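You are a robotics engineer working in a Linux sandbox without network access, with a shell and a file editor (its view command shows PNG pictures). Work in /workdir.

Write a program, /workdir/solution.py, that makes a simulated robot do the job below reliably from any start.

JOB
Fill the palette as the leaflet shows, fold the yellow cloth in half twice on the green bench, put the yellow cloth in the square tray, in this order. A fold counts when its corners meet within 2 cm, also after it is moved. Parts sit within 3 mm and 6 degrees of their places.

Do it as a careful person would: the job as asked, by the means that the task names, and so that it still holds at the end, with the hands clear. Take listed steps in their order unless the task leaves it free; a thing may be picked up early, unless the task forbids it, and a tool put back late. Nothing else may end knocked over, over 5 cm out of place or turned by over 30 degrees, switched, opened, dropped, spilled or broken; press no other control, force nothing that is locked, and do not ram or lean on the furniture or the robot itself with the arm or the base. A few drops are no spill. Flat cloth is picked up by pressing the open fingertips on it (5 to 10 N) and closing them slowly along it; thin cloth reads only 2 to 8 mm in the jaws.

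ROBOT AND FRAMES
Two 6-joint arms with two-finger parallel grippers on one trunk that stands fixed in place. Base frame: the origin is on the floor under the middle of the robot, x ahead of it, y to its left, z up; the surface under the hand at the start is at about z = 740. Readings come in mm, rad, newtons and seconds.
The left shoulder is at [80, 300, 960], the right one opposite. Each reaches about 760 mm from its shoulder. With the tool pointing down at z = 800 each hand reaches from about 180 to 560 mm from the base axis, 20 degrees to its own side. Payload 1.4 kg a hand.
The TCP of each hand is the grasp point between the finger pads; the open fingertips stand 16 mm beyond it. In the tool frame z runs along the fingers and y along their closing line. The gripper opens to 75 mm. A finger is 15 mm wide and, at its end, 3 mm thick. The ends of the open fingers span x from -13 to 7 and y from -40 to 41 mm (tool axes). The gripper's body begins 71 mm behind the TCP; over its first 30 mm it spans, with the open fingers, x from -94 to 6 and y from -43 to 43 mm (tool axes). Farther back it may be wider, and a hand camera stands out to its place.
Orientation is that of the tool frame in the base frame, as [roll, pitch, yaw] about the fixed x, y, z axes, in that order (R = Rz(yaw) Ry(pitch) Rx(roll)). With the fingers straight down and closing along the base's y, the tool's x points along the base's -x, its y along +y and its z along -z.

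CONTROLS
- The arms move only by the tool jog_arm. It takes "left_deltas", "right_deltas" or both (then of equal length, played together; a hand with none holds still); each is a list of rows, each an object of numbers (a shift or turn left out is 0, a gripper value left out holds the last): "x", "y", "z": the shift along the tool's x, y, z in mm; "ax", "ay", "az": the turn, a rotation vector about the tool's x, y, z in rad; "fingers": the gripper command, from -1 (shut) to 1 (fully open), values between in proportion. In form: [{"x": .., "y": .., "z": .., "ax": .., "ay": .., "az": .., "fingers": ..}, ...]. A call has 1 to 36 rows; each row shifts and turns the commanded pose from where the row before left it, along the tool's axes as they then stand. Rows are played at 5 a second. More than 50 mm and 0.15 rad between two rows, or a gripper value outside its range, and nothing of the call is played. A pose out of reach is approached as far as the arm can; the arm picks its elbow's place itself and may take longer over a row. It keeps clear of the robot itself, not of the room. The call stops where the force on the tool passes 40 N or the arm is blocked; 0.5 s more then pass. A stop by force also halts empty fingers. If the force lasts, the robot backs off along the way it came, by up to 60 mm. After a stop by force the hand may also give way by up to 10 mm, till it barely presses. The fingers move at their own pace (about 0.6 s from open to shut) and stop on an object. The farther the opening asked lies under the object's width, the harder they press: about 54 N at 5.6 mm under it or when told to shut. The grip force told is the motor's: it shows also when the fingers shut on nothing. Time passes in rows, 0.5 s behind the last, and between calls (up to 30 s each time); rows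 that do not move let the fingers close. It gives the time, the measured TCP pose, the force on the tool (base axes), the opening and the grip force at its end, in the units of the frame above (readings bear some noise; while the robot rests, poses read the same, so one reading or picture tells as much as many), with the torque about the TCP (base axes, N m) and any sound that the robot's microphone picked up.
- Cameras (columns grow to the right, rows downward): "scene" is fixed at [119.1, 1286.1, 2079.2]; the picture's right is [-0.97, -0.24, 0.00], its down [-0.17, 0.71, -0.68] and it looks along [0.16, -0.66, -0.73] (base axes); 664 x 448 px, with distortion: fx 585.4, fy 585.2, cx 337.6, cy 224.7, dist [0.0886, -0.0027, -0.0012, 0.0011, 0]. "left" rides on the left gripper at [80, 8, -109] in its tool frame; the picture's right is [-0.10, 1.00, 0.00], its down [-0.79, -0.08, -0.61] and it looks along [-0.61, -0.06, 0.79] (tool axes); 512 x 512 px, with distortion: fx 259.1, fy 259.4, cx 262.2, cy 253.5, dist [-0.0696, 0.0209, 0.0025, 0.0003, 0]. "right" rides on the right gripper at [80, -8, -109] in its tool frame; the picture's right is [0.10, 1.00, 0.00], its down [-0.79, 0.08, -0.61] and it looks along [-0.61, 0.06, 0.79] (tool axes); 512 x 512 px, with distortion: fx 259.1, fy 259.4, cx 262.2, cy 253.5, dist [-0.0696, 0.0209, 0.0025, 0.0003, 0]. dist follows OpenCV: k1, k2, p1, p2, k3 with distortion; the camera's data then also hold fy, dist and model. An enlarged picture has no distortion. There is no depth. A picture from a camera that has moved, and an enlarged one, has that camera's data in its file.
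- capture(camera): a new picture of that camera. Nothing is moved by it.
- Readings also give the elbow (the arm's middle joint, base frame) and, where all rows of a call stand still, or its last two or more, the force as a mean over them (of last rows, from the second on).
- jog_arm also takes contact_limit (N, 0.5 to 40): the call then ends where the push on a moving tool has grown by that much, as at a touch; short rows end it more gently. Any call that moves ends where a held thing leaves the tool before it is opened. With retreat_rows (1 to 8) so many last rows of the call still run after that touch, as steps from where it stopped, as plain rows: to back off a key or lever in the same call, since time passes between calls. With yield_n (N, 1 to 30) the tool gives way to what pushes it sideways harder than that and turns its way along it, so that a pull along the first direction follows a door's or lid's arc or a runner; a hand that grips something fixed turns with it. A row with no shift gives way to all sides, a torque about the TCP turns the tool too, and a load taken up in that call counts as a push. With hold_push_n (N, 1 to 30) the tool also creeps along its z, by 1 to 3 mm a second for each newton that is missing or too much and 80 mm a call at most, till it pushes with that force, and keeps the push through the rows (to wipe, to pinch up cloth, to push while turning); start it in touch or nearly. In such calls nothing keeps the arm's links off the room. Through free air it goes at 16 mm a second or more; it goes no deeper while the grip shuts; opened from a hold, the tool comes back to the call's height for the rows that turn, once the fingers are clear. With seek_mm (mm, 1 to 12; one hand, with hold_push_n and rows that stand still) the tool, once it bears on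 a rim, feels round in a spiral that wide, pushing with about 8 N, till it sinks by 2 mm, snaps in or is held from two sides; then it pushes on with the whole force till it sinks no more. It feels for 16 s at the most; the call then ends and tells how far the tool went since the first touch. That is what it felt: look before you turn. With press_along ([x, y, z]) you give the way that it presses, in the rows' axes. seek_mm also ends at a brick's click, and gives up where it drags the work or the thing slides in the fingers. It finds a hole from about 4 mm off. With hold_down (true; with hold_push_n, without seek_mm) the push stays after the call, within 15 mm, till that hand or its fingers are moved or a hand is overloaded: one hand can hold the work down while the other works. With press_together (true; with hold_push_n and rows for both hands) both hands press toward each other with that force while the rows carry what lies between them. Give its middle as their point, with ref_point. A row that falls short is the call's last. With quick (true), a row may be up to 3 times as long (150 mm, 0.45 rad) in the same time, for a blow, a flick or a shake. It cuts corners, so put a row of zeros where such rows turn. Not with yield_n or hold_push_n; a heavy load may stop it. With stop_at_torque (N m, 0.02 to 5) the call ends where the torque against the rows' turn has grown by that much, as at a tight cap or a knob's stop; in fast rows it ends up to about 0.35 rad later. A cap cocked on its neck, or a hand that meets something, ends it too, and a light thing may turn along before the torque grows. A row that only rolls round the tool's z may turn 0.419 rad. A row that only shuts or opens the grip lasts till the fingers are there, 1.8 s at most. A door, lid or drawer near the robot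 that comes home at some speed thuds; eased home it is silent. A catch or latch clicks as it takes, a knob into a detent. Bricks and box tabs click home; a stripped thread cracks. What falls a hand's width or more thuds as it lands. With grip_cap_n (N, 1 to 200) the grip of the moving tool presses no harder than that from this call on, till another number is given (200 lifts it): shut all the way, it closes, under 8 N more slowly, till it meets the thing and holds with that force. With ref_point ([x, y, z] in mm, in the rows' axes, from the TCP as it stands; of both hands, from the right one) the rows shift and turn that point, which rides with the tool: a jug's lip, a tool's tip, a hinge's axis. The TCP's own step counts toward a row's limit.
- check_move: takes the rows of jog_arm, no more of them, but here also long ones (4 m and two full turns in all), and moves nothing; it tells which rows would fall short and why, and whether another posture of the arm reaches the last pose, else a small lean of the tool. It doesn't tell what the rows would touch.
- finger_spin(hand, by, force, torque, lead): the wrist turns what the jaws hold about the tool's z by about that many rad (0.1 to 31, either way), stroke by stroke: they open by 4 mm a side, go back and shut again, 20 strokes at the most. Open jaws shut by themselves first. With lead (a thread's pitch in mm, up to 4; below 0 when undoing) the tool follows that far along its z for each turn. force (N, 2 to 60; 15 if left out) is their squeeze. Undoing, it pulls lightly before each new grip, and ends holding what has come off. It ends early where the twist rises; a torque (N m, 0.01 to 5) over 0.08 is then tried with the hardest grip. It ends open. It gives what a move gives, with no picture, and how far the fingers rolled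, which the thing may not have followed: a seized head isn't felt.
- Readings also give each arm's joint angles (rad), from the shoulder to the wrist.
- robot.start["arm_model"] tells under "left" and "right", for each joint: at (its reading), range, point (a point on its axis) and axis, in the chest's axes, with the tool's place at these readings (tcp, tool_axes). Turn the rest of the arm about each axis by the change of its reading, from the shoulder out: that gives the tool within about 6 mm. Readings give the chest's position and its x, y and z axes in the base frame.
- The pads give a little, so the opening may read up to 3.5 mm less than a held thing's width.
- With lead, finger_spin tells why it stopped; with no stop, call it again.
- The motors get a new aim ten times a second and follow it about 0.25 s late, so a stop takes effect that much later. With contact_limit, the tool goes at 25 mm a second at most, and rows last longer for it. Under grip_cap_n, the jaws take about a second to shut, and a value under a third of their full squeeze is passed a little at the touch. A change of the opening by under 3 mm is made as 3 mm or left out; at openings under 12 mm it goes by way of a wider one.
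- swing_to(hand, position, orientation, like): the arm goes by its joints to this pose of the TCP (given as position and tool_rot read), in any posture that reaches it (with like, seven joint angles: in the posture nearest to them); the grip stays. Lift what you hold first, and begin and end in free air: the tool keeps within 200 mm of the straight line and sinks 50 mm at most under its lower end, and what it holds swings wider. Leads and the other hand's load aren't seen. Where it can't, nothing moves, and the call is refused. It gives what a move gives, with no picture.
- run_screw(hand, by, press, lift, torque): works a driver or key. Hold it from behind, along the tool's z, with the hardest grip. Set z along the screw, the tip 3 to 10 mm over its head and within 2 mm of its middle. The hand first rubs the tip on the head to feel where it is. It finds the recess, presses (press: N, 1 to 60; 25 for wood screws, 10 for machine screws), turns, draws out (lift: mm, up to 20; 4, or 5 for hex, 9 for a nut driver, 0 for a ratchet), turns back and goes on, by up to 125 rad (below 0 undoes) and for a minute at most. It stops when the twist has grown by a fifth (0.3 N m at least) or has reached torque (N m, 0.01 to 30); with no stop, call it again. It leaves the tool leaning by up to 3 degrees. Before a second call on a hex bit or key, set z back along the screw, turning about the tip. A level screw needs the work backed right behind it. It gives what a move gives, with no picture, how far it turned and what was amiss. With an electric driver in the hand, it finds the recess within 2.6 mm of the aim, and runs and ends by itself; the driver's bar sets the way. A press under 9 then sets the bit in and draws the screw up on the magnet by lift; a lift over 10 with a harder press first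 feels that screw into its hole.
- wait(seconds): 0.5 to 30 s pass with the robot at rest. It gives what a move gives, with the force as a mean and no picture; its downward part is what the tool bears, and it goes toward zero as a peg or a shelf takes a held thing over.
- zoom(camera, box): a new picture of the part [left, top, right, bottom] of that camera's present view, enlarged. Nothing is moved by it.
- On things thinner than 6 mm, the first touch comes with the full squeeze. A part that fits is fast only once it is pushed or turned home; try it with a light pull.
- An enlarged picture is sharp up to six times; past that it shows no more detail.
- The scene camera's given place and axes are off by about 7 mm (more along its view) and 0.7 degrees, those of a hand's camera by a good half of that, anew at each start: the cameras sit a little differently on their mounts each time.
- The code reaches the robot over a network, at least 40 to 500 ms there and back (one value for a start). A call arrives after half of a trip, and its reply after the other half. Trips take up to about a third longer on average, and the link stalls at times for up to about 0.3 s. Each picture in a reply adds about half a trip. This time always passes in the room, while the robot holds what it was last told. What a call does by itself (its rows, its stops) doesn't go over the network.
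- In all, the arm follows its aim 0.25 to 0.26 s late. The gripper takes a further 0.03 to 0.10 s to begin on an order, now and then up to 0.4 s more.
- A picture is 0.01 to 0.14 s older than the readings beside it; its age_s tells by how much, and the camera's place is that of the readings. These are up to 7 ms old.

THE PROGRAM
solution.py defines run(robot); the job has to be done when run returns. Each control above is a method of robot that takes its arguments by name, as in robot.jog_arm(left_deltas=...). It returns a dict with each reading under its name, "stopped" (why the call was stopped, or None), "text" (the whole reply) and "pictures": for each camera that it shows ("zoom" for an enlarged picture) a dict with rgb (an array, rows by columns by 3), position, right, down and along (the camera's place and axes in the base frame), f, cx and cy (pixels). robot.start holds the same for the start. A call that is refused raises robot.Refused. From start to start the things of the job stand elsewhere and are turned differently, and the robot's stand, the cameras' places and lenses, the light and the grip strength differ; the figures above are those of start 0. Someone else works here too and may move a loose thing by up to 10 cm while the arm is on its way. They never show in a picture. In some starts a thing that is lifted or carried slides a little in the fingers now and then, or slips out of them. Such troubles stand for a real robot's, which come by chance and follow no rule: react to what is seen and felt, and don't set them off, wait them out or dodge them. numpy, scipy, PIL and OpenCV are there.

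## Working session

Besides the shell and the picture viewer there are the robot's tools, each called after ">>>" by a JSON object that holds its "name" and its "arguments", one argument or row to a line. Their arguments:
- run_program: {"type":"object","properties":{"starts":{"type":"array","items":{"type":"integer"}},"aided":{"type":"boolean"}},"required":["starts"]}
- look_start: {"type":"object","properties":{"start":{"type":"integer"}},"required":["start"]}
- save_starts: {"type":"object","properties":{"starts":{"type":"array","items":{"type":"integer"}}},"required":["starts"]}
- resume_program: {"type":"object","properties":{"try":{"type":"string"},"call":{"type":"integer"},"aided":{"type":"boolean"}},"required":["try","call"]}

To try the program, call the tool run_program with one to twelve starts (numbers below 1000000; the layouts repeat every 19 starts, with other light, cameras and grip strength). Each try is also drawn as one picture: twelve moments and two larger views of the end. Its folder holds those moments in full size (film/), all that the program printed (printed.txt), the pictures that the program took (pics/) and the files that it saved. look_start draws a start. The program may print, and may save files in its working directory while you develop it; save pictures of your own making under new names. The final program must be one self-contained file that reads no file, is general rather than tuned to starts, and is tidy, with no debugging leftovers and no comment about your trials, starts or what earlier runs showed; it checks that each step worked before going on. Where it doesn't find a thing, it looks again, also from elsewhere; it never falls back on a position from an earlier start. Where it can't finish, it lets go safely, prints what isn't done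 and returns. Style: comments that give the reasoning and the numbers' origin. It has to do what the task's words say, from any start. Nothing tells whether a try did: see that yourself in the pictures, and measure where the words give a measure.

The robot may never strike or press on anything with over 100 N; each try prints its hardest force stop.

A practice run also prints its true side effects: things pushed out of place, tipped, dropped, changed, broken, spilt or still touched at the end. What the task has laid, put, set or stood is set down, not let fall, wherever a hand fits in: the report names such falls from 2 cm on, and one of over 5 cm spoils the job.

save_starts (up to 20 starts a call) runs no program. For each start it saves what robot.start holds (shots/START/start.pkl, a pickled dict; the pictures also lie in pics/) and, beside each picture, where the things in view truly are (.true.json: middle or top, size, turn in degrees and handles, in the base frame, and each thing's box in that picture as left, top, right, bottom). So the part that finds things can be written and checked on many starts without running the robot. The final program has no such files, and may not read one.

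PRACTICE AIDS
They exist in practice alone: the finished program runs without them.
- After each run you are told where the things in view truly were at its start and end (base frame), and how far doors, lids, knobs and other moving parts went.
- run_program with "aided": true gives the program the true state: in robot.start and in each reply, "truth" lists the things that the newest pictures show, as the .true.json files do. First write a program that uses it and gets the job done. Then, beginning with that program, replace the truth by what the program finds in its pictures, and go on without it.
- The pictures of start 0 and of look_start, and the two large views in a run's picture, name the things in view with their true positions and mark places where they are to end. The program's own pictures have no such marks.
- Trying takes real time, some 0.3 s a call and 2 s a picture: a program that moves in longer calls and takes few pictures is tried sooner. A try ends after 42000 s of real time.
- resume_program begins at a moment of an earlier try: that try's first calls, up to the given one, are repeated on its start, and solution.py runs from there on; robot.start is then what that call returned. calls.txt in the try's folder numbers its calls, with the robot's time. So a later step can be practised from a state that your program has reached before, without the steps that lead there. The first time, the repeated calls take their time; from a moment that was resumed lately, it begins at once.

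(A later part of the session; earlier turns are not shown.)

```bash
cd /workdir && cat exp/f2.sh && exp/f2.sh 051 19 6 9 2 10 21 25 14 28
```

```text
#!/bin/sh
# fold-2 notes: f2.sh RUN starts...
r=$1; shift; for s in "$@"; do echo "== $s"; awk '/^FOLD1/{buf=""} {buf=buf"\n"$0} END{print buf}' /workdir/runs/${r}_start$s/notes.txt | grep -v -e "shove w" -e "rim " -e "doubt" -e area -e SEEN -e '^$' -e '^  free' | sed 's/ log [0-9]*//; s/array//g; s/  */ /g' | cut -c1-190; done
== 19
FOLD1 L1 [286, 192, 741] 2-1 [2, 5, 9] | L4 [283, -117, 741] 3-4 [1, 4, 2] d [10, 5] top 761.0
 PLOUGH left 36 w 1.7 down [ 1.1 -2.4 5.5] slid [ 7.7 2.2 -0.1] lean 0.05 0.0 [[-8, -19, 6], [-23, -24, -4], [17, -21, -1], [12, -11, 0]] corner [-33. -27.6] held [[26, -27, 15], [32, -21, 1
 lifted L1 [278, 173, 747] 2-1 [-13, 0, -1] | L4 [288, -104, 742] 3-4 [12, -9, 2] d [13, 15] top 763.0
 held [[21, -26, 24], [33, -16, 25]]
 PLOUGH right 38 w 3.1 down [ 4.7 2.2 -0.4] slid [-2.6 14.9 0.1] lean 0.2 0.0 [[4, 0, -2], [3, 0, -1], [-1, 1, -2], [-8, -1, 0]] corner [ 15.3 -34.1] held [[96, 11, 1], [118, -8, 37]]
 up L1 [282, 173, 745] 2-1 [-14, 0, 0] | L4 [314, -123, 742] 3-4 [-11, 38, 66] d [14, 77] top 812.0
 held [[21, -25, 20], [17, -12, 96]]
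 close L1 [281, 173, 745] 2 [-14, -1, 0] 3 [18, -129, 96] 4 [40, -175, 26] max 184 top 857.0
 lower [276. 198. 740.] seen None holds [ 37. -25.6] held [[25, -23, 21], [7, -9, 104]]
 over L1 [279, 177, 741] 2 [-17, -2, 0] 3 [16, -25, 29] 4 [34, -97, 11] max 108 top 789.0
 tips [([317.6, 171.1, 754.8]), ([399.4, 150.6, 764.3])] pitch -0.72 0.56
 right off L1 [277, 177, 742] 2 [-17, -2, 0] 3 [11, -24, 34] 4 [15, -93, 6] max 97 top 799.0
FOLD2 L1 [277, 177, 741] 2 [-20, -4, 0] 3 [-16, 22, 18] 4 [27, -96, 15] max 126 top 773.0
== 6
FOLD1 L1 [281, 205, 741] 2-1 [-5, 5, 3] | L4 [270, -108, 741] 3-4 [-8, 14, 0] d [8, 16] top 758.0
 PLOUGH left 36 w 2.7 down [-0.8 -2.5 5.5] slid [8.9 6.3 1.4] lean 0.0 -0.06 [[-3, -17, 0], [-24, -29, -2], [24, -31, 0], [24, -10, 9]] corner [-38.9 -25.2] held [[30, -31, 18], [22, -22, 10
 lifted L1 [278, 188, 741] 2-1 [-26, -7, 1] | L4 [296, -96, 763] 3-4 [-1, -10, -9] d [27, 13] top 769.0
 held [[15, -29, 15], [14, -20, 5]]
 PLOUGH right 38 w 2.9 down [ 1.9 1.1 -1.8] slid [-3.8 15.7 -0.2] lean 0.2 -0.06 [[0, 0, 0], [0, 0, 0], [-3, 1, 3], [-3, 0, 0]] corner [ 16.2 -34.2] held [[78, 0, -18], [76, 10, -13]]
 up L1 [278, 188, 741] 2-1 [-26, -7, 1] | L4 [284, -63, 805] 3-4 [11, -12, 11] d [27, 20] top 820.0
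 held [[18, -28, 15], [30, -12, 15]]
 close L1 [277, 187, 741] 2 [-26, -7, 1] 3 [15, -126, 112] 4 [12, -121, 100] max 169 top 856.0
 lower [277.2 217. 740. ] seen None holds [ 39.8 -27.8] held [[28, -30, 12], [32, -18, 17]]
 over L1 [275, 187, 741] 2 [-25, -5, 3] 3 [36, -17, 46] 4 [21, -1, 29] max 76 top 787.0
 tips [([321.6, 185.7, 756.9]), ([396.1, 162.3, 762.3])] pitch -0.73 0.56
 right off L1 [262, 192, 741] 2 [-25, -8, 4] 3 [38, -17, 43] 4 [20, -2, 28] max 75 top 784.0
FOLD2 L1 [248, 186, 741] 2 [-26, -13, 0] 3 [-16, 29, 15] 4 [4, -1, 5] max 46 top 770.0
 patting L1 [249, 185, 741] 2 [-27, -12, 0] 3 [-17, 30, 14] 4 [3, 0, 4] max 45 top 769.0
 tips [296.6 198.6 745. ]
PAT2 L1 [249, 185, 741] 2 [-27, -12, 0] 3 [-18, 29, 14] 4 [2, 0, 4] max 44 top 769.0
 PLOUGH left 44 w 3.4 down [1.1 0.5 3.6] slid [2.4 8.7 0.1] lean 0.0 0.19 [[7, -12, 0], [8, -14, 0], [7, -15, 7], [5, -5, 2]] corner [ 29.6 -33.4] held [[144, 132, 13], [130, 108, 25]]
 PLOUGH left 48 w 3.2 down [1.6 0.1 3.6] slid [-0.9 12.8 -0.5] lean 0.0 0.19 [[9, -3, 0], [8, -3, 0], [10, -3, 0], [10, -4, 0]] corner [ 29.7 -36.9] held [[154, 121, 18], [139, 96, 24]]
 PLOUGH left 52 w 2.7 down [ 1.3 -0.1 3.2] slid [ 1.5 9.9 -0.7] lean 0.0 0.19 [[7, -2, 0], [7, -2, 0], [12, -2, 6], [10, -3, -1]] corner [ 30.7 -40.7] held [[162, 117, 14], [146, 94, 23]]
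== 9
FOLD1 L1 [261, 200, 756] 2-1 [16, 14, -11] | L4 [268, -103, 742] 3-4 [5, 6, 4] d [24, 9] top 759.0
 PLOUGH left 36 w 2.2 down [ 0.1 -1.6 6.2] slid [-2.1 5.6 7.5] lean 0.0 0.04 [[-3, -3, 0], [-6, -6, 1], [-12, 0, 13], [3, -1, 11]] corner [-30.7 -29.8] held [[40, -7, 10], [30, -16, 15]]
 lifted L1 [258, 197, 755] 2-1 [13, 11, -9] | L4 [276, -82, 756] 3-4 [-14, 0, 0] d [19, 14] top 763.0
 held [[38, -9, 11], [24, -10, 12]]
 PLOUGH right 38 w 2.5 down [1.9 2.1 2. ] slid [-3.5 12.9 -0.5] lean 0.2 0.04 [[0, 0, 1], [0, 0, 0], [0, 0, 0], [0, 3, 1]] corner [ 19.5 -33.1] held [[148, 2, 18], [133, -2, 13]]
 up L1 [258, 200, 755] 2-1 [13, 11, -9] | L4 [275, -61, 803] 3-4 [-15, 18, -3] d [19, 24] top 819.0
 held [[38, 5, 8], [24, -11, 19]]
 close L1 [257, 195, 756] 2 [11, 13, -9] 3 [1, -105, 74] 4 [13, -124, 79] max 163 top 868.0
 lower [255.2 216.1 740. ] seen None holds [ 37.1 -24.8] held [[38, 6, 9], [27, -12, 19]]
 over L1 [251, 201, 746] 2 [7, 10, 4] 3 [2, -2, 11] 4 [13, -20, 16] max 33 top 798.0
 tips [([291.7, 189.8, 754.5]), ([385.9, 174.1, 764.8])] pitch -0.72 0.56
 right off L1 [251, 201, 746] 2 [7, 10, 4] 3 [2, -2, 10] 4 [13, -18, 16] max 31 top 775.0
FOLD2 L1 [251, 202, 742] 2 [4, 8, 2] 3 [-1, -5, 17] 4 [5, -22, 18] max 34 top 774.0
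 patting L1 [250, 202, 741] 2 [1, 6, 1] 3 [-3, -4, 5] 4 [4, -21, 12] max 29 top 773.0
 tips [272.1 198.2 745.9]
PAT2 L1 [250, 202, 741] 2 [0, 7, 2] 3 [-2, -4, 10] 4 [4, -21, 14] max 31 top 773.0
 PLOUGH left 44 w 3.1 down [ 0.1 -0.9 4.2] slid [-3.1 9. 7.1] lean 0.0 0.18 [[8, -3, 0], [8, -4, 0], [9, -2, 0], [9, -2, 0]] corner [ 30.3 -32.1] held [[137, 118, 33], [134, 101, 27]]
 PLOUGH left 48 w 6.2 down [ 1.3 -0.1 4.1] slid [2. 3.5 2.2] lean 0.0 0.18 [[7, -3, 3], [7, -3, 1], [14, -1, 1], [15, -2, 1]] corner [ 29.8 -36.8] held [[135, 124, 20], [131, 108, 14]]
 PLOUGH left 52 w 3.1 down [ 2. -0.6 4.3] slid [ 0.9 15. 0.1] lean 0.0 0.18 [[8, -8, -1], [8, -8, 1], [5, -9, -3], [5, -5, 0]] corner [ 29.9 -40.2] held [[150, 96, 21], [145, 84, 12]]
== 2
FOLD1 L1 [271, 217, 747] 2-1 [20, 10, -6] | L4 [277, -92, 741] 3-4 [-5, 15, 2] d [23, 16] top 758.0
 PLOUGH left 36 w 2.5 down [ 0.3 -1.1 5.8] slid [8.5 4.4 0.1] lean 0.0 0.0 [[-3, -11, 4], [-9, -13, 4], [7, -16, -2], [15, 2, 4]] corner [-32.3 -28.9] held [[40, -14, 18], [26, -11, 15]]
 lifted L1 [267, 206, 751] 2-1 [15, 9, -7] | L4 [282, -63, 758] 3-4 [-17, -7, -7] d [19, 20] top 761.0
 held [[44, -12, 17], [27, -5, 9]]
 PLOUGH right 38 w 3.1 down [ 2.2 2.9 -0. ] slid [-3.4 12.4 -0. ] lean 0.2 0.0 [[6, -1, 2], [6, -2, 2], [1, -3, 2], [0, -2, 1]] corner [ 17.8 -34.9] held [[122, 25, 0], [102, 24, 0]]
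 up L1 [273, 205, 752] 2-1 [15, 8, -7] | L4 [287, -37, 806] 3-4 [-21, 5, 1] d [18, 22] top 808.0
 held [[49, 1, 2], [29, -2, 8]]
 close L1 [272, 206, 750] 2 [12, 6, -4] 3 [-8, -96, 78] 4 [11, -107, 85] max 144 top 853.0
 lower [266. 232. 740.] seen None holds [ 36.3 -26.9] held [[49, 12, 5], [30, -1, 8]]
 over L1 [267, 214, 741] 2 [7, 9, 5] 3 [-9, 2, 14] 4 [11, -3, 23] max 26 top 785.0
 tips [([305.7, 204.3, 754.9]), ([390.1, 184.6, 764.4])] pitch -0.72 0.56
 right off L1 [261, 217, 741] 2 [7, 8, 3] 3 [-10, 1, 11] 4 [9, -5, 23] max 25 top 768.0
FOLD2 L1 [257, 215, 741] 2 [5, 9, 2] 3 [-13, 0, 7] 4 [-1, -2, 9] max 21 top 760.0
 patting L1 [257, 215, 741] 2 [4, 8, 1] 3 [-14, -1, 9] 4 [0, -1, 7] max 22 top 760.0
 tips [283.9 213.2 746.3]
PAT2 L1 [257, 215, 741] 2 [4, 9, 0] 3 [-14, -1, 9] 4 [-2, -2, 8] max 22 top 760.0
 PLOUGH left 44 w 3.1 down [ 2. -2.7 4.2] slid [ 0.7 8.1 -0.3] lean 0.0 0.17 [[10, -5, 0], [10, -6, 0], [15, -2, 0], [12, -5, 0]] corner [ 27.9 -30.8] held [[135, 130, 23], [127, 125, 24]]
 PLOUGH left 48 w 3.4 down [ 1.7 -1.2 3.9] slid [ 1.6 11.3 6.5] lean 0.0 0.17 [[9, -7, 0], [8, -8, 0], [8, -9, 1], [8, -12, 0]] corner [ 28.9 -36.2] held [[156, 103, 26], [148, 95, 27]]
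 PLOUGH left 52 w 3.8 down [ 2.2 -0.7 3.6] slid [-1.7 13.6 0.3] lean 0.0 0.17 [[10, -4, 0], [9, -5, 0], [12, -4, 1], [11, -3, 0]] corner [ 28.9 -40.7] held [[166, 81, 16], [159, 75, 18]]
== 10
FOLD1 L1 [295, 196, 749] 2-1 [21, 5, -7] | L4 [264, -109, 746] 3-4 [5, 4, 1] d [23, 6] top 759.0
 PLOUGH left 36 w 2.2 down [ 1.8 -2. 4.1] slid [6. 5.6 7.6] lean 0.0 -0.11 [[-7, -13, 1], [-15, -17, 2], [14, -18, 3], [10, -9, 3]] corner [-42.8 -23.8] held [[29, -27, 14], [39, -23, 15]]
 lifted L1 [288, 183, 750] 2-1 [13, 1, -6] | L4 [275, -108, 760] 3-4 [8, -3, 0] d [14, 9] top 768.0
 held [[28, -27, 14], [36, -25, 14]]
 PLOUGH right 38 w 2.4 down [ 3.3 2.2 -2. ] slid [-1.7 16.6 -0.2] lean 0.2 -0.11 [[0, 0, 0], [0, 0, 0], [-1, 0, -1], [-1, 1, -1]] corner [ 13.2 -36.1] held [[95, 5, 3], [107, 14, 8]]
 up L1 [288, 183, 750] 2-1 [13, 2, -6] | L4 [270, -61, 794] 3-4 [17, -17, 14] d [14, 28] top 813.0
 held [[27, -23, 19], [46, -3, 19]]
 close L1 [287, 180, 751] 2 [12, 3, -6] 3 [16, -128, 91] 4 [1, -113, 80] max 163 top 862.0
 lower [298.2 208.8 740. ] seen None holds [ 41. -30.7] held [[30, -24, 20], [47, -7, 18]]
 over L1 [285, 181, 748] 2 [11, 3, -4] 3 [34, -20, 25] 4 [15, -6, 16] max 47 top 791.0
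 tips [([341.6, 177.6, 753.2]), ([417.9, 147.8, 763.4])] pitch -0.72 0.56
 right off L1 [285, 181, 748] 2 [10, 2, -4] 3 [31, -21, 25] 4 [13, -6, 17] max 45 top 779.0
FOLD2 L1 [281, 179, 748] 2 [10, 2, -4] 3 [18, 30, 14] 4 [16, 1, 14] max 38 top 776.0
 patting L1 [280, 179, 746] 2 [2, -5, 1] 3 [14, 30, 1] 4 [16, 3, 12] max 37 top 776.0
 tips [317.3 190.2 744.7]
PAT2 L1 [280, 179, 745] 2 [1, -4, 2] 3 [14, 30, 6] 4 [15, 2, 16] max 37 top 775.0
 PLOUGH left 44 w 3.8 down [ 1.3 -1.4 3.5] slid [ 2.5 12.7 0.2] lean 0.0 0.07 [[6, -13, 0], [7, -12, 0], [5, -12, 5], [5, -12, 1]] corner [ 25.2 -34.8] held [[125, 135, 20], [126, 108, 10]]
 PLOUGH left 48 w 3.6 down [ 1.3 -0.8 3.6] slid [ 2.3 12.5 -0.1] lean 0.0 0.07 [[8, -12, 1], [8, -12, 1], [8, -12, 4], [7, -12, 1]] corner [ 25.4 -39.4] held [[135, 123, 16], [136, 96, 7]]
 PLOUGH left 52 w 3.0 down [ 1.8 -0.8 3.4] slid [ 3.4 10.4 -0. ] lean 0.0 0.07 [[6, -2, 1], [6, -2, 1], [11, -1, 3], [7, -1, -1]] corner [ 25.1 -43.5] held [[154, 117, 13], [156, 89, 6]]
== 21
FOLD1 L1 [279, 220, 744] 2-1 [9, 5, 2] | L4 [282, -96, 741] 3-4 [0, 11, 5] d [10, 12] top 758.0
 PLOUGH left 36 w 2.6 down [ 0.6 -1.6 5.5] slid [7.3 3.3 1.3] lean 0.0 0.0 [[-3, -9, 0], [-2, -8, 0], [9, -12, -5], [20, -5, 0]] corner [-38.5 -28.3] held [[38, -12, 20], [27, -16, 19]]
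 lifted L1 [276, 211, 744] 2-1 [10, 6, 2] | L4 [293, -79, 741] 3-4 [-6, 3, 0] d [12, 7] top 761.0
 held [[35, -10, 26], [29, -13, 27]]
 PLOUGH right 38 w 2.9 down [ 3.5 0.5 -0.7] slid [-6. 17.9 0.4] lean 0.2 0.0 [[5, -1, 0], [5, -2, 0], [1, 0, 0], [0, 2, 3]] corner [ 16.5 -32.5] held [[98, 6, 16], [95, 4, 3]]
 up L1 [281, 210, 744] 2-1 [10, 5, 2] | L4 [301, -56, 803] 3-4 [-3, -1, -2] d [11, 4] top 807.0
 held [[32, -13, 20], [29, -13, 18]]
 close L1 [280, 208, 744] 2 [9, 5, 2] 3 [15, -132, 91] 4 [18, -131, 92] max 163 top 848.0
 lower [276. 226. 740.] seen None holds [ 42.5 -26.3] held [[34, -13, 20], [31, -13, 19]]
 over L1 [277, 215, 741] 2 [2, 7, 1] 3 [12, -23, 27] 4 [18, -27, 25] max 45 top 780.0
 tips [([323.6, 199.9, 755.8]), ([400.1, 180.1, 764.3])] pitch -0.72 0.56
 right off L1 [268, 219, 741] 2 [1, 6, 0] 3 [12, -23, 26] 4 [20, -28, 25] max 46 top 784.0
FOLD2 L1 [257, 217, 741] 2 [-1, 6, 1] 3 [0, 17, 13] 4 [14, -1, 20] max 25 top 764.0
 patting L1 [257, 218, 741] 2 [-1, 5, 2] 3 [2, 16, 15] 4 [15, -3, 19] max 25 top 764.0
 tips [293.7 209.1 746. ]
PAT2 L1 [257, 217, 741] 2 [-1, 6, 1] 3 [0, 17, 13] 4 [13, -2, 20] max 25 top 764.0
 PLOUGH left 44 w 2.6 down [ 1.6 -1.3 3.9] slid [-1.6 6.1 -0.1] lean 0.0 0.21 [[7, -3, 0], [8, -3, 0], [9, -3, 0], [7, -3, 0]] corner [ 29.8 -30.7] held [[130, 138, 22], [123, 118, 13]]
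 PLOUGH left 48 w 3.1 down [ 0.5 -1.9 3.7] slid [ 4.2 13.1 5.8] lean 0.0 0.21 [[7, -11, 0], [7, -11, 0], [6, -11, -1], [6, -10, -1]] corner [ 31.7 -34.1] held [[142, 119, 23], [136, 100, 15]
 PLOUGH left 52 w 3.1 down [ 0.4 -0.5 3.5] slid [ 3.9 9.7 -0.4] lean 0.0 0.21 [[7, -2, 0], [8, -1, 0], [9, -2, 0], [9, -3, 0]] corner [ 32.7 -39.4] held [[150, 118, 15], [144, 98, 6]]
== 25
FOLD1 L1 [277, 202, 741] 2-1 [1, 0, 2] | L4 [264, -111, 745] 3-4 [9, 8, 0] d [2, 12] top 757.0
 PLOUGH left 36 w 2.2 down [-0.2 -0.7 7.4] slid [0. 8.6 0.7] lean 0.0 -0.05 [[-8, -19, 0], [-8, -17, -1], [-1, 1, 13], [14, 9, 8]] corner [-33.1 -27.8] held [[27, -7, 5], [21, -8, 10]]
 lifted L1 [269, 183, 741] 2-1 [1, 2, 1] | L4 [275, -90, 755] 3-4 [-6, 3, 7] d [2, 10] top 768.0
 held [[28, -8, 7], [22, -10, 14]]
 PLOUGH right 38 w 3.3 down [ 2.5 2.1 -1.5] slid [-3.5 17. -0.3] lean 0.2 -0.05 [[0, 0, 0], [0, 0, 0], [0, 1, 0], [0, 0, 0]] corner [ 16. -34.9] held [[96, 21, 5], [88, 15, 3]]
 up L1 [269, 183, 741] 2-1 [1, 2, 1] | L4 [278, -57, 801] 3-4 [-5, 6, 4] d [2, 9] top 809.0
 held [[27, -5, 8], [23, -7, 15]]
 sight left tip [272.5 164.2 741.5] edges [([267.8, 124.5, 741.5]), ([318.2, 181.5, 741.5])] true [268. 183. 741.]
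 close L1 [268, 183, 741] 2 [1, 1, 1] 3 [17, -108, 100] 4 [23, -115, 97] max 152 top 850.0
 lower [279.6 206.4 740. ] seen [270.5 183.7 740. ] holds [ 34.6 -28.9] held [[28, -6, 7], [22, -9, 14]]
 over L1 [268, 183, 741] 2 [1, 1, 1] 3 [20, -26, 32] 4 [16, -45, 23] max 53 top 779.0
 tips [([308.4, 153.8, 754.4]), ([393.1, 130.6, 764.7])] pitch -0.72 0.56
 right off L1 [266, 183, 741] 2 [1, 2, 1] 3 [10, -25, 32] 4 [6, -44, 21] max 50 top 773.0
FOLD2 L1 [256, 180, 741] 2 [1, 2, 1] 3 [-3, -7, 11] 4 [3, -30, 17] max 36 top 766.0
 patting L1 [256, 180, 741] 2 [1, 2, 1] 3 [-4, -7, 7] 4 [1, -26, 11] max 30 top 763.0
 tips [288.4 166.2 746.5]
PAT2 L1 [256, 180, 741] 2 [1, 2, 1] 3 [-4, -6, 10] 4 [2, -26, 14] max 31 top 763.0
 PLOUGH left 44 w 3.3 down [ 0.9 -0.3 5.4] slid [ 3.4 11.9 1.5] lean 0.0 0.07 [[7, -10, 0], [6, -10, 0], [9, -10, -2], [7, -8, -2]] corner [ 25.5 -36. ] held [[138, 113, 27], [135, 95, 20]]
 PLOUGH left 48 w 2.2 down [ 0.9 -0.4 5.2] slid [ 2.7 6.5 -1.1] lean 0.0 0.07 [[7, 1, 0], [7, 1, 0], [15, 1, -1], [13, 1, -1]] corner [ 25.7 -39.9] held [[149, 110, 20], [150, 92, 15]]
 PLOUGH left 52 w 5.9 down [ 1.1 -0.8 5.5] slid [3. 5.8 2.6] lean 0.0 0.07 [[6, -5, 0], [7, -5, 0], [8, -6, 0], [8, -5, 0]] corner [ 25.9 -43.4] held [[148, 106, 22], [148, 90, 17]]
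== 14
FOLD1 L1 [293, 217, 749] 2-1 [1, 0, 11] | L4 [273, -86, 744] 3-4 [8, 3, 3] d [11, 9] top 760.0
 PLOUGH left 36 w 2.7 down [ 0.7 -0.6 6. ] slid [9.4 2.2 0.2] lean 0.0 -0.05 [[-6, -10, -4], [-19, -16, -10], [16, -19, 8], [19, -5, 20]] corner [-40.1 -27.4] held [[28, -19, 4], [34, -7, -4
 lifted L1 [287, 207, 746] 2-1 [-11, -7, 7] | L4 [281, -62, 767] 3-4 [9, -14, -5] d [15, 17] top 769.0
 held [[27, -17, 6], [37, -4, 0]]
 PLOUGH right 38 w 3.0 down [ 3.7 1.6 -0.7] slid [-2.6 15.8 -0.5] lean 0.2 -0.05 [[4, -1, 0], [3, 0, 0], [-1, 0, 0], [0, 1, -1]] corner [ 14.6 -34.5] held [[104, 24, -9], [109, 38, 2]]
 up L1 [291, 206, 746] 2-1 [-12, -6, 7] | L4 [288, -27, 806] 3-4 [5, -15, 7] d [15, 17] top 813.0
 held [[33, -11, 4], [39, 5, -1]]
 close L1 [288, 203, 745] 2 [-12, -7, 6] 3 [8, -112, 102] 4 [6, -97, 92] max 152 top 855.0
 lower [290.3 227.3 740. ] seen None holds [ 41.3 -29.4] held [[35, -12, 4], [38, 6, 1]]
 over L1 [287, 208, 743] 2 [-12, -7, 5] 3 [15, -7, 30] 4 [10, 6, 19] max 37 top 783.0
 tips [([334.3, 197.3, 754.6]), ([413.5, 174.8, 763.8])] pitch -0.72 0.56
 right off L1 [287, 208, 741] 2 [-12, -7, 3] 3 [9, -6, 29] 4 [6, 7, 17] max 33 top 797.0
FOLD2 L1 [279, 203, 741] 2 [-12, -8, 3] 3 [9, 33, 4] 4 [-4, 12, 0] max 46 top 769.0
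 patting L1 [280, 203, 741] 2 [-12, -8, 4] 3 [1, 34, 1] 4 [-9, 14, 0] max 44 top 767.0
 tips [307.5 208.6 744.8]
PAT2 L1 [279, 203, 741] 2 [-11, -8, 3] 3 [2, 34, 4] 4 [-8, 14, 0] max 44 top 767.0
 PLOUGH right 44 w 4.2 down [-0.9 -0.8 0.9] slid [ 6.4 26.5 -0. ] lean 0.0 -0.09 [[8, 14, 0], [7, 16, -2], [7, 12, 1], [1, 0, 1]] corner [-28.2 -39. ] held [[47, 139, 40], [60, 106, 37]]
 PLOUGH right 48 w 6.8 down [-1.4 1.6 1.7] slid [ 4. 28.3 -0.4] lean 0.0 -0.09 [[5, 7, 0], [4, 8, -1], [1, 0, 0], [4, 3, -1]] corner [-28.2 -45.5] held [[41, 121, 36], [51, 93, 36]]
 first on L1 [296, 233, 741] 2 [-13, -5, 0] 3 [-3, 24, 5] 4 [-16, -3, 0] max 31 top 776.0
 pitched L1 [296, 235, 741] 2 [-13, -7, 1] 3 [-3, 22, 5] 4 [-24, -15, 0] max 43 top 775.0
 PLOUGH left 44 w 7.6 down [ 1.1 -1. 5.7] slid [-2.2 6.6 -0.6] lean 0.17 -0.19 [[1, -1, 0], [0, -1, 1], [4, 0, -1], [-1, -1, 0]] corner [ 19.7 -32. ] held [[134, 129, 57], [153, 86, 58]]
 lifted L1 [287, 208, 743] 2 [-13, -10, 3] 3 [-2, 22, 2] 4 [-25, -19, 4] max 47 top 812.0
 wall L1 [303, 105, 742] 2 [-13, -10, 2] 3 [-1, 21, 4] 4 [-24, -19, 0] max 46 top 824.0
 inside L1 [323, 32, 757] 2 [-15, -14, 12] 3 [7, 8, -6] 4 [-24, -19, 17] max 47 top 819.0
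 laid L1 [323, -5, 762] 2 [-14, -9, -12] 3 [7, 0, 18] 4 [-24, -14, -13] max 46 top 799.0
 tips [([ 433.5, -134.7, 768.3]), ([ 342.3, -117. , 767.2])] pitch -0.52 0.46 tray [381.3 -69.5 745. ] [379.0, -108.0, 755.0] w 4.6 3.4
TRAY L1 [322, -5, 762] 2 [-14, -9, -12] 3 [7, 0, 18] 4 [-24, -12, -15] max 47 top 780.0
== 28
FOLD1 L1 [262, 214, 749] 2-1 [4, 12, 0] | L4 [275, -96, 744] 3-4 [1, 11, 0] d [13, 11] top 755.0
 PLOUGH left 36 w 2.6 down [ 0.6 -0.8 6.5] slid [4.1 4.1 3.4] lean 0.0 0.04 [[-2, -9, -1], [-2, -10, 0], [9, -10, -2], [11, 3, -3]] corner [-37.3 -30.6] held [[36, -14, 22], [35, -12, 23]]
 lifted L1 [260, 205, 748] 2-1 [4, 12, 1] | L4 [285, -81, 741] 3-4 [-1, 1, 1] d [13, 2] top 764.0
 held [[34, -10, 28], [33, -11, 29]]
 PLOUGH right 38 w 2.2 down [1.5 0.7 0.6] slid [-4.3 13.7 -0.4] lean 0.2 0.04 [[7, -3, 0], [7, -4, 0], [-1, 1, 1], [0, 4, 1]] corner [ 19.9 -31.9] held [[137, 0, 11], [136, 0, 17]]
 up L1 [267, 203, 748] 2-1 [4, 10, 0] | L4 [280, -48, 797] 3-4 [-1, 2, 11] d [11, 11] top 821.0
 held [[39, -9, 10], [39, -4, 20]]
 close L1 [264, 198, 748] 2 [3, 11, 1] 3 [7, -100, 86] 4 [10, -112, 79] max 146 top 870.0
 lower [262.2 228.9 740. ] seen None holds [ 43.6 -25.4] held [[43, -1, 5], [41, -5, 19]]
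 over L1 [263, 200, 748] 2 [3, 11, 1] 3 [1, 8, 21] 4 [6, 1, 16] max 22 top 799.0
 tips [([305.8, 202.6, 756. ]), ([393.1, 186.8, 766.2])] pitch -0.73 0.56
 right off L1 [263, 200, 748] 2 [3, 11, 1] 3 [1, 9, 20] 4 [6, 1, 15] max 22 top 772.0
FOLD2 L1 [262, 201, 741] 2 [2, 10, 0] 3 [-9, 9, 7] 4 [-3, 4, 8] max 15 top 764.0
 patting L1 [262, 201, 740] 2 [2, 10, 1] 3 [-9, 9, 5] 4 [-3, 4, 6] max 14 top 764.0
 tips [278.7 211. 747.6]
PAT2 L1 [262, 201, 741] 2 [2, 10, 0] 3 [-9, 9, 7] 4 [-4, 4, 8] max 15 top 764.0
 PLOUGH left 44 w 3.5 down [ 1.7 -0.5 5. ] slid [ 3. 11.5 -0.2] lean 0.0 0.21 [[8, -13, 0], [7, -13, 0], [6, -15, -3], [4, -14, -3]] corner [ 29.7 -31.5] held [[147, 113, 29], [145, 109, 28]
 PLOUGH left 48 w 2.9 down [ 0.5 -0.4 4.8] slid [ 0.2 10.7 -0.7] lean 0.0 0.21 [[8, -4, 0], [9, -5, 0], [9, -5, -2], [8, -5, -2]] corner [ 31.8 -35.5] held [[158, 103, 28], [157, 99, 25]]
 PLOUGH left 52 w 3.3 down [ 1.4 -0.4 4.3] slid [ 3.2 11.1 -0.5] lean 0.0 0.21 [[9, -2, 0], [9, -2, 0], [11, -1, 1], [11, -2, 0]] corner [ 31.7 -39.4] held [[168, 96, 22], [167, 91, 19]]
```

```bash
cd /workdir && sed -n 95,228p src/35_bench.py && sed -n 150,357p src/10_base.py
```

```text
def above(arm, height=BENCH + 130, T=None):
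    """A pose, or the present one, raised till the fingertips are at a height; far out it also draws back."""
    low = arm.goal if T is None else T
    T = shifted(low, UP * max(0, height - tips_of(low)[2]))
    while arm.slack(T) < 0.02 and norm(T[:2, 3] - arm.base[:2]) > 300:
        T = shifted(T, -5 * level(heading(T[:3, 3] - arm.base)))
    return T if arm.slack(T) >= 0 else arm.within_reach(low)


def draw_back(rig):
    """Raises both hands, and takes those that are near the middle out toward their own sides."""
    rig.move_both({arm: [above(arm, BENCH + 100)] for arm in rig.arms})
    rig.move_both({arm: [above(arm, BENCH + 130, shifted(arm.goal, [0, arm.side * max(0, 200 - arm.side * arm.goal[1, 3]), 0]))] for arm in rig.arms})


def step_aside(rig, arm, by):
    """After a mishap: lifts a hand off what it is at and takes it toward its own side, as far as it gets."""
    arm.aim = arm.read
    for shift in ([0, arm.side * 8, 45], [0, arm.side * by, 30]):
        rig.play({arm: [arm.within_reach(shifted(arm.pose, shift))]}, step=25)


def hover(rig, bench, arm, point, distance, turn=0.0):
    """Brings a hand's camera to look at a point from as steeply above as it gets; tells whether it could."""
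    outward = heading(point - arm.base)
    for lean in np.arange(0, 0.9, 0.08):
        for yaw in (turn, turn + 0.9, turn - 0.9, 1.7, -1.7):
            T = camera_on(arm, hand_down(outward + yaw, lean, outward), point, distance, (0, -0.55))
            if tips_of(T)[2] > BENCH + 70 and bench.allows(arm, T, BENCH + 90, 0.08):
                rig.move(arm, above(arm, min(tips_of(T)[2], BENCH + 100)), T)
                return True
    return False


def leaning(arm, tips, yaw, margin=0.08):
    """The fingertips at a point, the hand turned to `yaw` and leant outward no more than the reach needs."""
    for lean in np.arange(0, 1.5, 0.05):
        T = on_tips(tips, hand_down(yaw, lean, heading(tips - arm.base)))
        if arm.slack(T) > margin:
            return T
    raise Disturbed("a point is out of reach")


def yaw_of(T):
    return heading(np.cross(T[:3, 1], UP))


def stances(bench, arm, tips, across):
    """The poses with the fingertips on a point and the jaws closing along a heading, each with its cost."""
    for yaw in (across - np.pi / 2, across + np.pi / 2):
        for lean in np.arange(-0.49, 0.71, 0.07):
            T = on_tips(tips, hand_down(yaw, lean))
            if bench.allows(arm, T, BENCH + 25, 0.07) and arm.slack(shifted(T, UP * 35)) > 0.02:
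                yield abs(lean) + 0.2 * abs(arm.joints(T)[5]), T


def stance(bench, arm, tips, across):
    return min(stances(bench, arm, tips, across), key=lambda each: each[0], default=(0, None))[1]


def eased(arm, T):
    """A stance, leant about its closing line till the arm has room to press and to lift there."""
    for lean in sorted(np.arange(-6, 7) * 0.05, key=abs):
        leant = on_tips(tips_of(T), T[:3, :3] @ rot_y(lean))
        if min(arm.slack(shifted(leant, UP * up)) for up in (-5, 25)) > 0.04:
            return leant
    raise Disturbed("a point is out of reach")


def pitched(T, way, angle):
    """A pose turned about its fingertips, so that the hand leans toward a level direction."""
    return on_tips(tips_of(T), rot(np.cross(UP, way) * angle) @ T[:3, :3])


def tilt_for(step, opening):
    """The tilt at which one fingertip stands `step` mm lower than the other; by 0.17 rad the cloth is caught."""
    return min(np.arctan2(step, opening + 3), 0.17)


def pinch(rig, arm, T, opening, force, way=None, step=0.0):
    """Presses the open fingertips on cloth from close above, and shuts them slowly along it.

    A level hand takes only the top layer. To take all layers at a rim that is `step` mm thick, the
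    outer finger is kept that much lower, on the bench, and ploughs `way` toward the inner one.
    """
    way = level(heading(T[:3, 1])) if way is None else way
    T = pitched(T, -way, tilt_for(step, opening))
    rig.move(arm, shifted(T, UP * 10), step=20, opening=opening)
    rig.settle({arm: shifted(T, UP * 10)}, 1.5, 3)
    rig.play({arm: [shifted(T, -UP * 2)]}, step=6)
    down, forward, axis = np.array([-UP, way * (step > 0), np.cross(way, UP)]) @ T[:3, :3]

    def press(widths, turns):
        rows = [row(forward * go / 2, axis * turn, width) for width, turn, go in zip(widths, turns, -np.diff(widths, prepend=widths[0]))]
        return rig.send({arm: rows}, hold_push_n=force, press_along=down.tolist(), ref_point=TIPS.tolist())

    press([opening] * 7, [0] * 7)  # the soft joints take two seconds to build up the push, and tilt the hand as they do
    down_at = arm.pose
    for _ in range(3):
        widths = [opening, *np.linspace(opening, 0, int(opening / 4) + 1), 0]  # the jaws mangle steps under 3 mm
        tilt = np.arcsin(arm.pose[2, 1] * np.sign(arm.pose[:3, 1] @ way))
        stopped = press(widths, np.diff([tilt] + [tilt_for(step, width) for width in widths]))
        # The robot takes a ridge that shifts in the jaws for a thing that it has lost, and stops.
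        if "left the tool" not in (stopped or ""):
            break
        opening = arm.width
    arm.opening, arm.aim = 0, arm.read
    return down_at


def draw_cloth_aside(rig, bench, height):
    """Takes the cloth where it is widest, and draws it to a bare place away from the pans."""
    grid, points = bench.grid, bench.grid.points(BENCH)
    middle = points[np.unravel_index(depth_inside(bench.cloth, grid.cell).argmax(), grid.shape)]
    taken = depth_inside(bench.bare | (bench.to_cloth < 12), grid.cell) < 12
    # A hidden pan most likely lies under the cloth's side that is toward the palette.
    cost = 2.0 * taken + (bench.to_cloth < 35) * np.clip(0.3 + (points[..., 1] - middle[1]) / 100, 0, 1.5)
    moves = []
    for by in (length * level(angle) for length in (70, 100, 130) for angle in np.arange(0, 2 * np.pi, 0.25)):
        for arm in rig.arms:
            if norm((middle + by - arm.base)[:2]) < 540 and 270 < (middle + by)[0] < 510:
                moves.append((grid.sample(cost, points[bench.cloth] + by).mean() + norm(middle - arm.base) / 5000, arm, by))
    _, arm, by = min(moves, key=lambda move: move[0], default=(0, None, None))
    T = arm and stance(bench, arm, middle, heading(cv2.PCACompute(points[bench.cloth], None)[1][0]) + np.pi / 2)
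    if T is None:
        raise Disturbed("the hand can't get at the cloth")
    note('aside', arm.name, middle, by)  #dev
    rig.move(rig.other(arm), above(rig.other(arm)), parked(rig.other(arm)))
    rig.move(arm, above(arm), above(arm, BENCH + 90, T), opening=55)
    pinch(rig, arm, T, 55, 5.0)
    rig.play({arm: [leaning(arm, middle + share * by + UP * z, yaw_of(T)) for share, z in ((0, height), (1, height), (1, 12))]}, step=25)
    rig.fingers([arm], 55)
    rig.move(arm, above(arm), parked(arm))

    def bend(self, q):
        """How far the links stand from their motors: a zero error, and a sag that grows with the lever."""
        upper, fore, hand = np.sin(q[1]), np.sin(q[1] + q[2] - 0.24), np.sin(q[1] + q[2] + q[3])
        levers = [0, upper + 0.6 * fore + 0.2 * hand - 0.8, fore + 0.3 * hand - 0.9, hand, 0, 0]
        return self.errors[:6] + np.r_[0, self.errors[6:9], 0, 0] * levers

    def forward(self, q):
        pitch = np.cumsum(q[1:4])
        wrist = (rot_y(pitch[0]) @ UP * UPPER_ARM + rot_y(pitch[1]) @ FOREARM
                 + rot_y(pitch[2]) @ UP * WRIST + [SHOULDER_OUT, 0, 0])
        R = rot_z(q[0]) @ rot_y(pitch[2]) @ rot_x(q[4]) @ rot_z(q[5])
        return pose(self.base + rot_z(q[0]) @ wrist + R @ WRIST_TO_TCP, R)

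    def joints(self, T):
        """The elbow-up joint angles of a pose; too far away, they are those of the straight arm."""
        wrist = T[:3, 3] - T[:3, :3] @ WRIST_TO_TCP - self.base
        yaw = heading(wrist)
        M = rot_z(-yaw) @ T[:3, :3]
        pitch = np.arctan2(M[0, 2], M[2, 2]) % (2 * np.pi)
        out = norm(wrist[:2]) - SHOULDER_OUT - WRIST * np.sin(pitch)
        up = wrist[2] - WRIST * np.cos(pitch)
        fore = norm(FOREARM)
        bow = np.arccos(np.clip((out ** 2 + up ** 2 - UPPER_ARM ** 2 - fore ** 2) / (2 * UPPER_ARM * fore), -1, 1))
        shoulder = np.arctan2(out, up) - np.arctan2(fore * np.sin(bow), UPPER_ARM + fore * np.cos(bow))
        elbow = bow + np.arctan2(-FOREARM[0], FOREARM[2])
        return np.array([yaw, shoulder, elbow, pitch - shoulder - elbow,
                         -np.arcsin(np.clip(M[1, 2], -1, 1)), np.arctan2(M[1, 0], M[1, 1])])

    def true_of(self, read):
        q = self.joints(read)
        return shifted(self.forward(q + self.bend(q)), self.offset)

    def motors_for(self, T):
        q = self.joints(shifted(T, -self.offset))
        return q - self.bend(q - self.bend(q))

    def read_of(self, T):
        return self.forward(self.motors_for(T))

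    def slack(self, T):
        """How far (rad) the nearest joint is from its end at a true pose; below 0 it is out of reach."""
        q = self.joints(shifted(T, -self.offset))
        both = np.array([q, q - self.bend(q)])  # the links have their stops, the motors their ranges
        # Near the straight arm, the elbow turns about three times as fast as the other joints.
        return min((both - JOINT_LOW).min(), (JOINT_HIGH - both).min(), (q[2] - JOINT_LOW[2]) / 3)

    def within_reach(self, T):
        """A waypoint in free air, or the nearest that the joints allow."""
        if self.slack(T) > 0.02:
            return T
        q = np.clip(self.joints(shifted(T, -self.offset)), JOINT_LOW + 0.12, JOINT_HIGH - 0.12)
        return shifted(self.forward(q), self.offset)

    @property
    def pose(self):
        return self.true_of(self.read)

    @property
    def goal(self):
        """The true pose that the present command stands for."""
        return self.true_of(self.aim)

    def between(self, start, q_end, share):
        """A straight line for the TCP, with the turn of a move by joints, which never winds the wrist up."""
        q_start = self.joints(start)
        by_joints = self.forward(q_start + share * (q_end - q_start))
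        straight = pose((1 - share) * start[:3, 3] + share * self.forward(q_end)[:3, 3], by_joints[:3, :3])
        for part in np.linspace(1, 0, 11):
            T = shifted(by_joints, part * (straight[:3, 3] - by_joints[:3, 3]))
            q = self.joints(T)
            if np.all(q > JOINT_LOW) and np.all(q < JOINT_HIGH):
                break
        return T


class Rig:
    """The robot: moves in true poses, and pictures with true camera poses."""

    def __init__(self, robot):
        self.robot = robot
        self.left, self.right = Arm("left", robot.start), Arm("right", robot.start)
        self.arms = (self.left, self.right)
        self.moved = False

    def other(self, arm):
        return self.right if arm is self.left else self.left

    def take(self, reply):
        for arm in self.arms:
            arm.update(reply)
        return reply

    def wait(self, seconds=0.5):
        self.take(self.robot.wait(seconds=seconds))

    def rest(self):
        """Waits till the hands stand still. Once they were seen to swing, one calm reading may be chance."""
        needed = int(self.moved)
        for _ in range(12):
            if needed == 0:
                break
            before = [arm.read for arm in self.arms]
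            self.wait()
            gone = max(norm(arm.read[:3, 3] - T[:3, 3]) for arm, T in zip(self.arms, before))
            needed = needed - 1 if gone < 0.5 else 1 + (gone > 1.5)
        self.moved = False

    def send(self, rows, **options):
        """Plays rows ({arm: list}); gives why they were stopped, or None."""
        self.moved = True
        for first in range(0, len(next(iter(rows.values()))), CALL_ROWS):
            deltas = {arm.name + "_deltas": part[first:first + CALL_ROWS] for arm, part in rows.items()}
            reply = self.take(self.robot.jog_arm(**deltas, **options))
            if reply["stopped"] or "out of reach" in reply["text"]:
                return reply["stopped"] or "the hand fell short"
        return None

    def play(self, paths, step=ROW_MM, opening=None, loaded=False, **options):
        """Moves the arms together through true poses ({arm: [poses]}), `step` mm a row at most.

        `opening` holds for the whole move, or is a list with one for each pose. `loaded` tells
        that the hands are meant to end held back by something.
        """
        aims, openings = {arm: [arm.aim] for arm in paths}, []
        for index, ends in enumerate(zip(*paths.values())):
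            if any(arm.slack(T) < 0 for arm, T in zip(paths, ends)):
                raise Disturbed("a pose is out of reach")
            goals = [arm.motors_for(T) for arm, T in zip(paths, ends)]
            count = 1
            while True:
                legs = [[aims[arm][-1]] + [arm.between(aims[arm][-1], q, (i + 1) / count) for i in range(count)]
                        for arm, q in zip(paths, goals)]
                steps = [inverse(a) @ b for leg in legs for a, b in zip(leg, leg[1:])]
                turns = [np.abs(np.diff([arm.joints(T) for T in leg], axis=0)).max() for arm, leg in zip(paths, legs)]
                excess = max(max(norm(d[:3, 3]) / step, norm(rot_vector(d[:3, :3])) / ROW_RAD) for d in steps)
                excess = max(excess, min(max(turns) / ROW_JOINT, 30 / count)) / (3 if options.get("quick") else 1)
                if excess <= 1:
                    break
                count = int(np.ceil(count * excess))
            for arm, leg in zip(paths, legs):
                aims[arm] += leg[1:]
            openings += [opening[index] if np.ndim(opening) else opening] * count
        rows = {arm: [] for arm in aims}
        for arm, chain in aims.items():
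            for a, b, width in zip(chain, chain[1:], openings):
                arm.opening, d = arm.opening if width is None else width, inverse(a) @ b
                rows[arm].append(row(d[:3, 3], rot_vector(d[:3, :3]), arm.opening))
        stopped = self.send(rows, **options)
        for arm, chain in aims.items():
            # The robot doesn't tell its command, and shifts it at stops and after pressing. In free
            # air the tool rests within 5 mm of it, so the readings draw the belief back.
            miss = inverse(chain[-1]) @ arm.read
            share = 1.0 if stopped else 0.0 if loaded else 1.0 if norm(miss[:3, 3]) > 7 else 0.4
            arm.aim = chain[-1] @ pose(share * miss[:3, 3], rot(share * rot_vector(miss[:3, :3])))
        return stopped

    def move_both(self, paths, **options):
        stopped = self.play(paths, **options)
        if stopped:
            raise Disturbed(stopped)

    def move(self, arm, *path, **options):
        self.move_both({arm: list(path)}, **options)

    def settle(self, goals, within=1.5, tries=4):
        """Takes out what the joints' friction leaves between the hands and their poses ({arm: pose})."""
        for _ in range(tries):
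            off = {arm: [T] for arm, T in goals.items() if norm(T[:3, 3] - arm.pose[:3, 3]) > within}
            if not off:
                return
            for arm in off:
                arm.aim = arm.read
            self.move_both(off)

    def fingers(self, arms, opening, rows=1, **options):
        """Brings the jaws to an opening, evenly over so many rows."""
        steps = {arm: [{"fingers": finger_command(w)} for w in np.linspace(arm.opening, opening, rows + 1)[1:]] for arm in arms}
        for arm in arms:
            arm.opening = opening
        return self.send(steps, **options)

    def look(self, arm, point=None, span=None):
        """A picture of a hand's camera; with a point, enlarged so that it is `span` mm wide there."""
        self.rest()  # a picture is older than the pose that comes with it
        if point is None:
            picture = self.robot.capture(camera=arm.name)["pictures"][arm.name]
        else:
            local = apply(inverse(arm.pose @ arm.mount), point)
            half = np.clip(span / 2 * arm.lens.focal[0] / norm(local), 43, 255)
            middle = np.clip(arm.lens.pixels(local), half, 512 - half)
            box = [int(v) for v in (*(middle - half), *(middle + half))]
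            picture = self.robot.zoom(camera=arm.name, box=box)["pictures"]["zoom"]
        arm.read = camera_pose(picture) @ inverse(arm.given_mount)
        return View(picture, arm)


def finger_command(opening):
    return float(np.clip(2 * opening / JAW - 1, -1, 1))


def row(shift, turn, opening):
    return dict(zip(("x", "y", "z", "ax", "ay", "az", "fingers"), map(float, [*shift, *turn, finger_command(opening)])))


def camera_pose(picture):
    axes = np.column_stack([picture["right"], picture["down"], picture["along"]])
    return pose(picture["position"], Rotation.from_matrix(axes).as_matrix())
```

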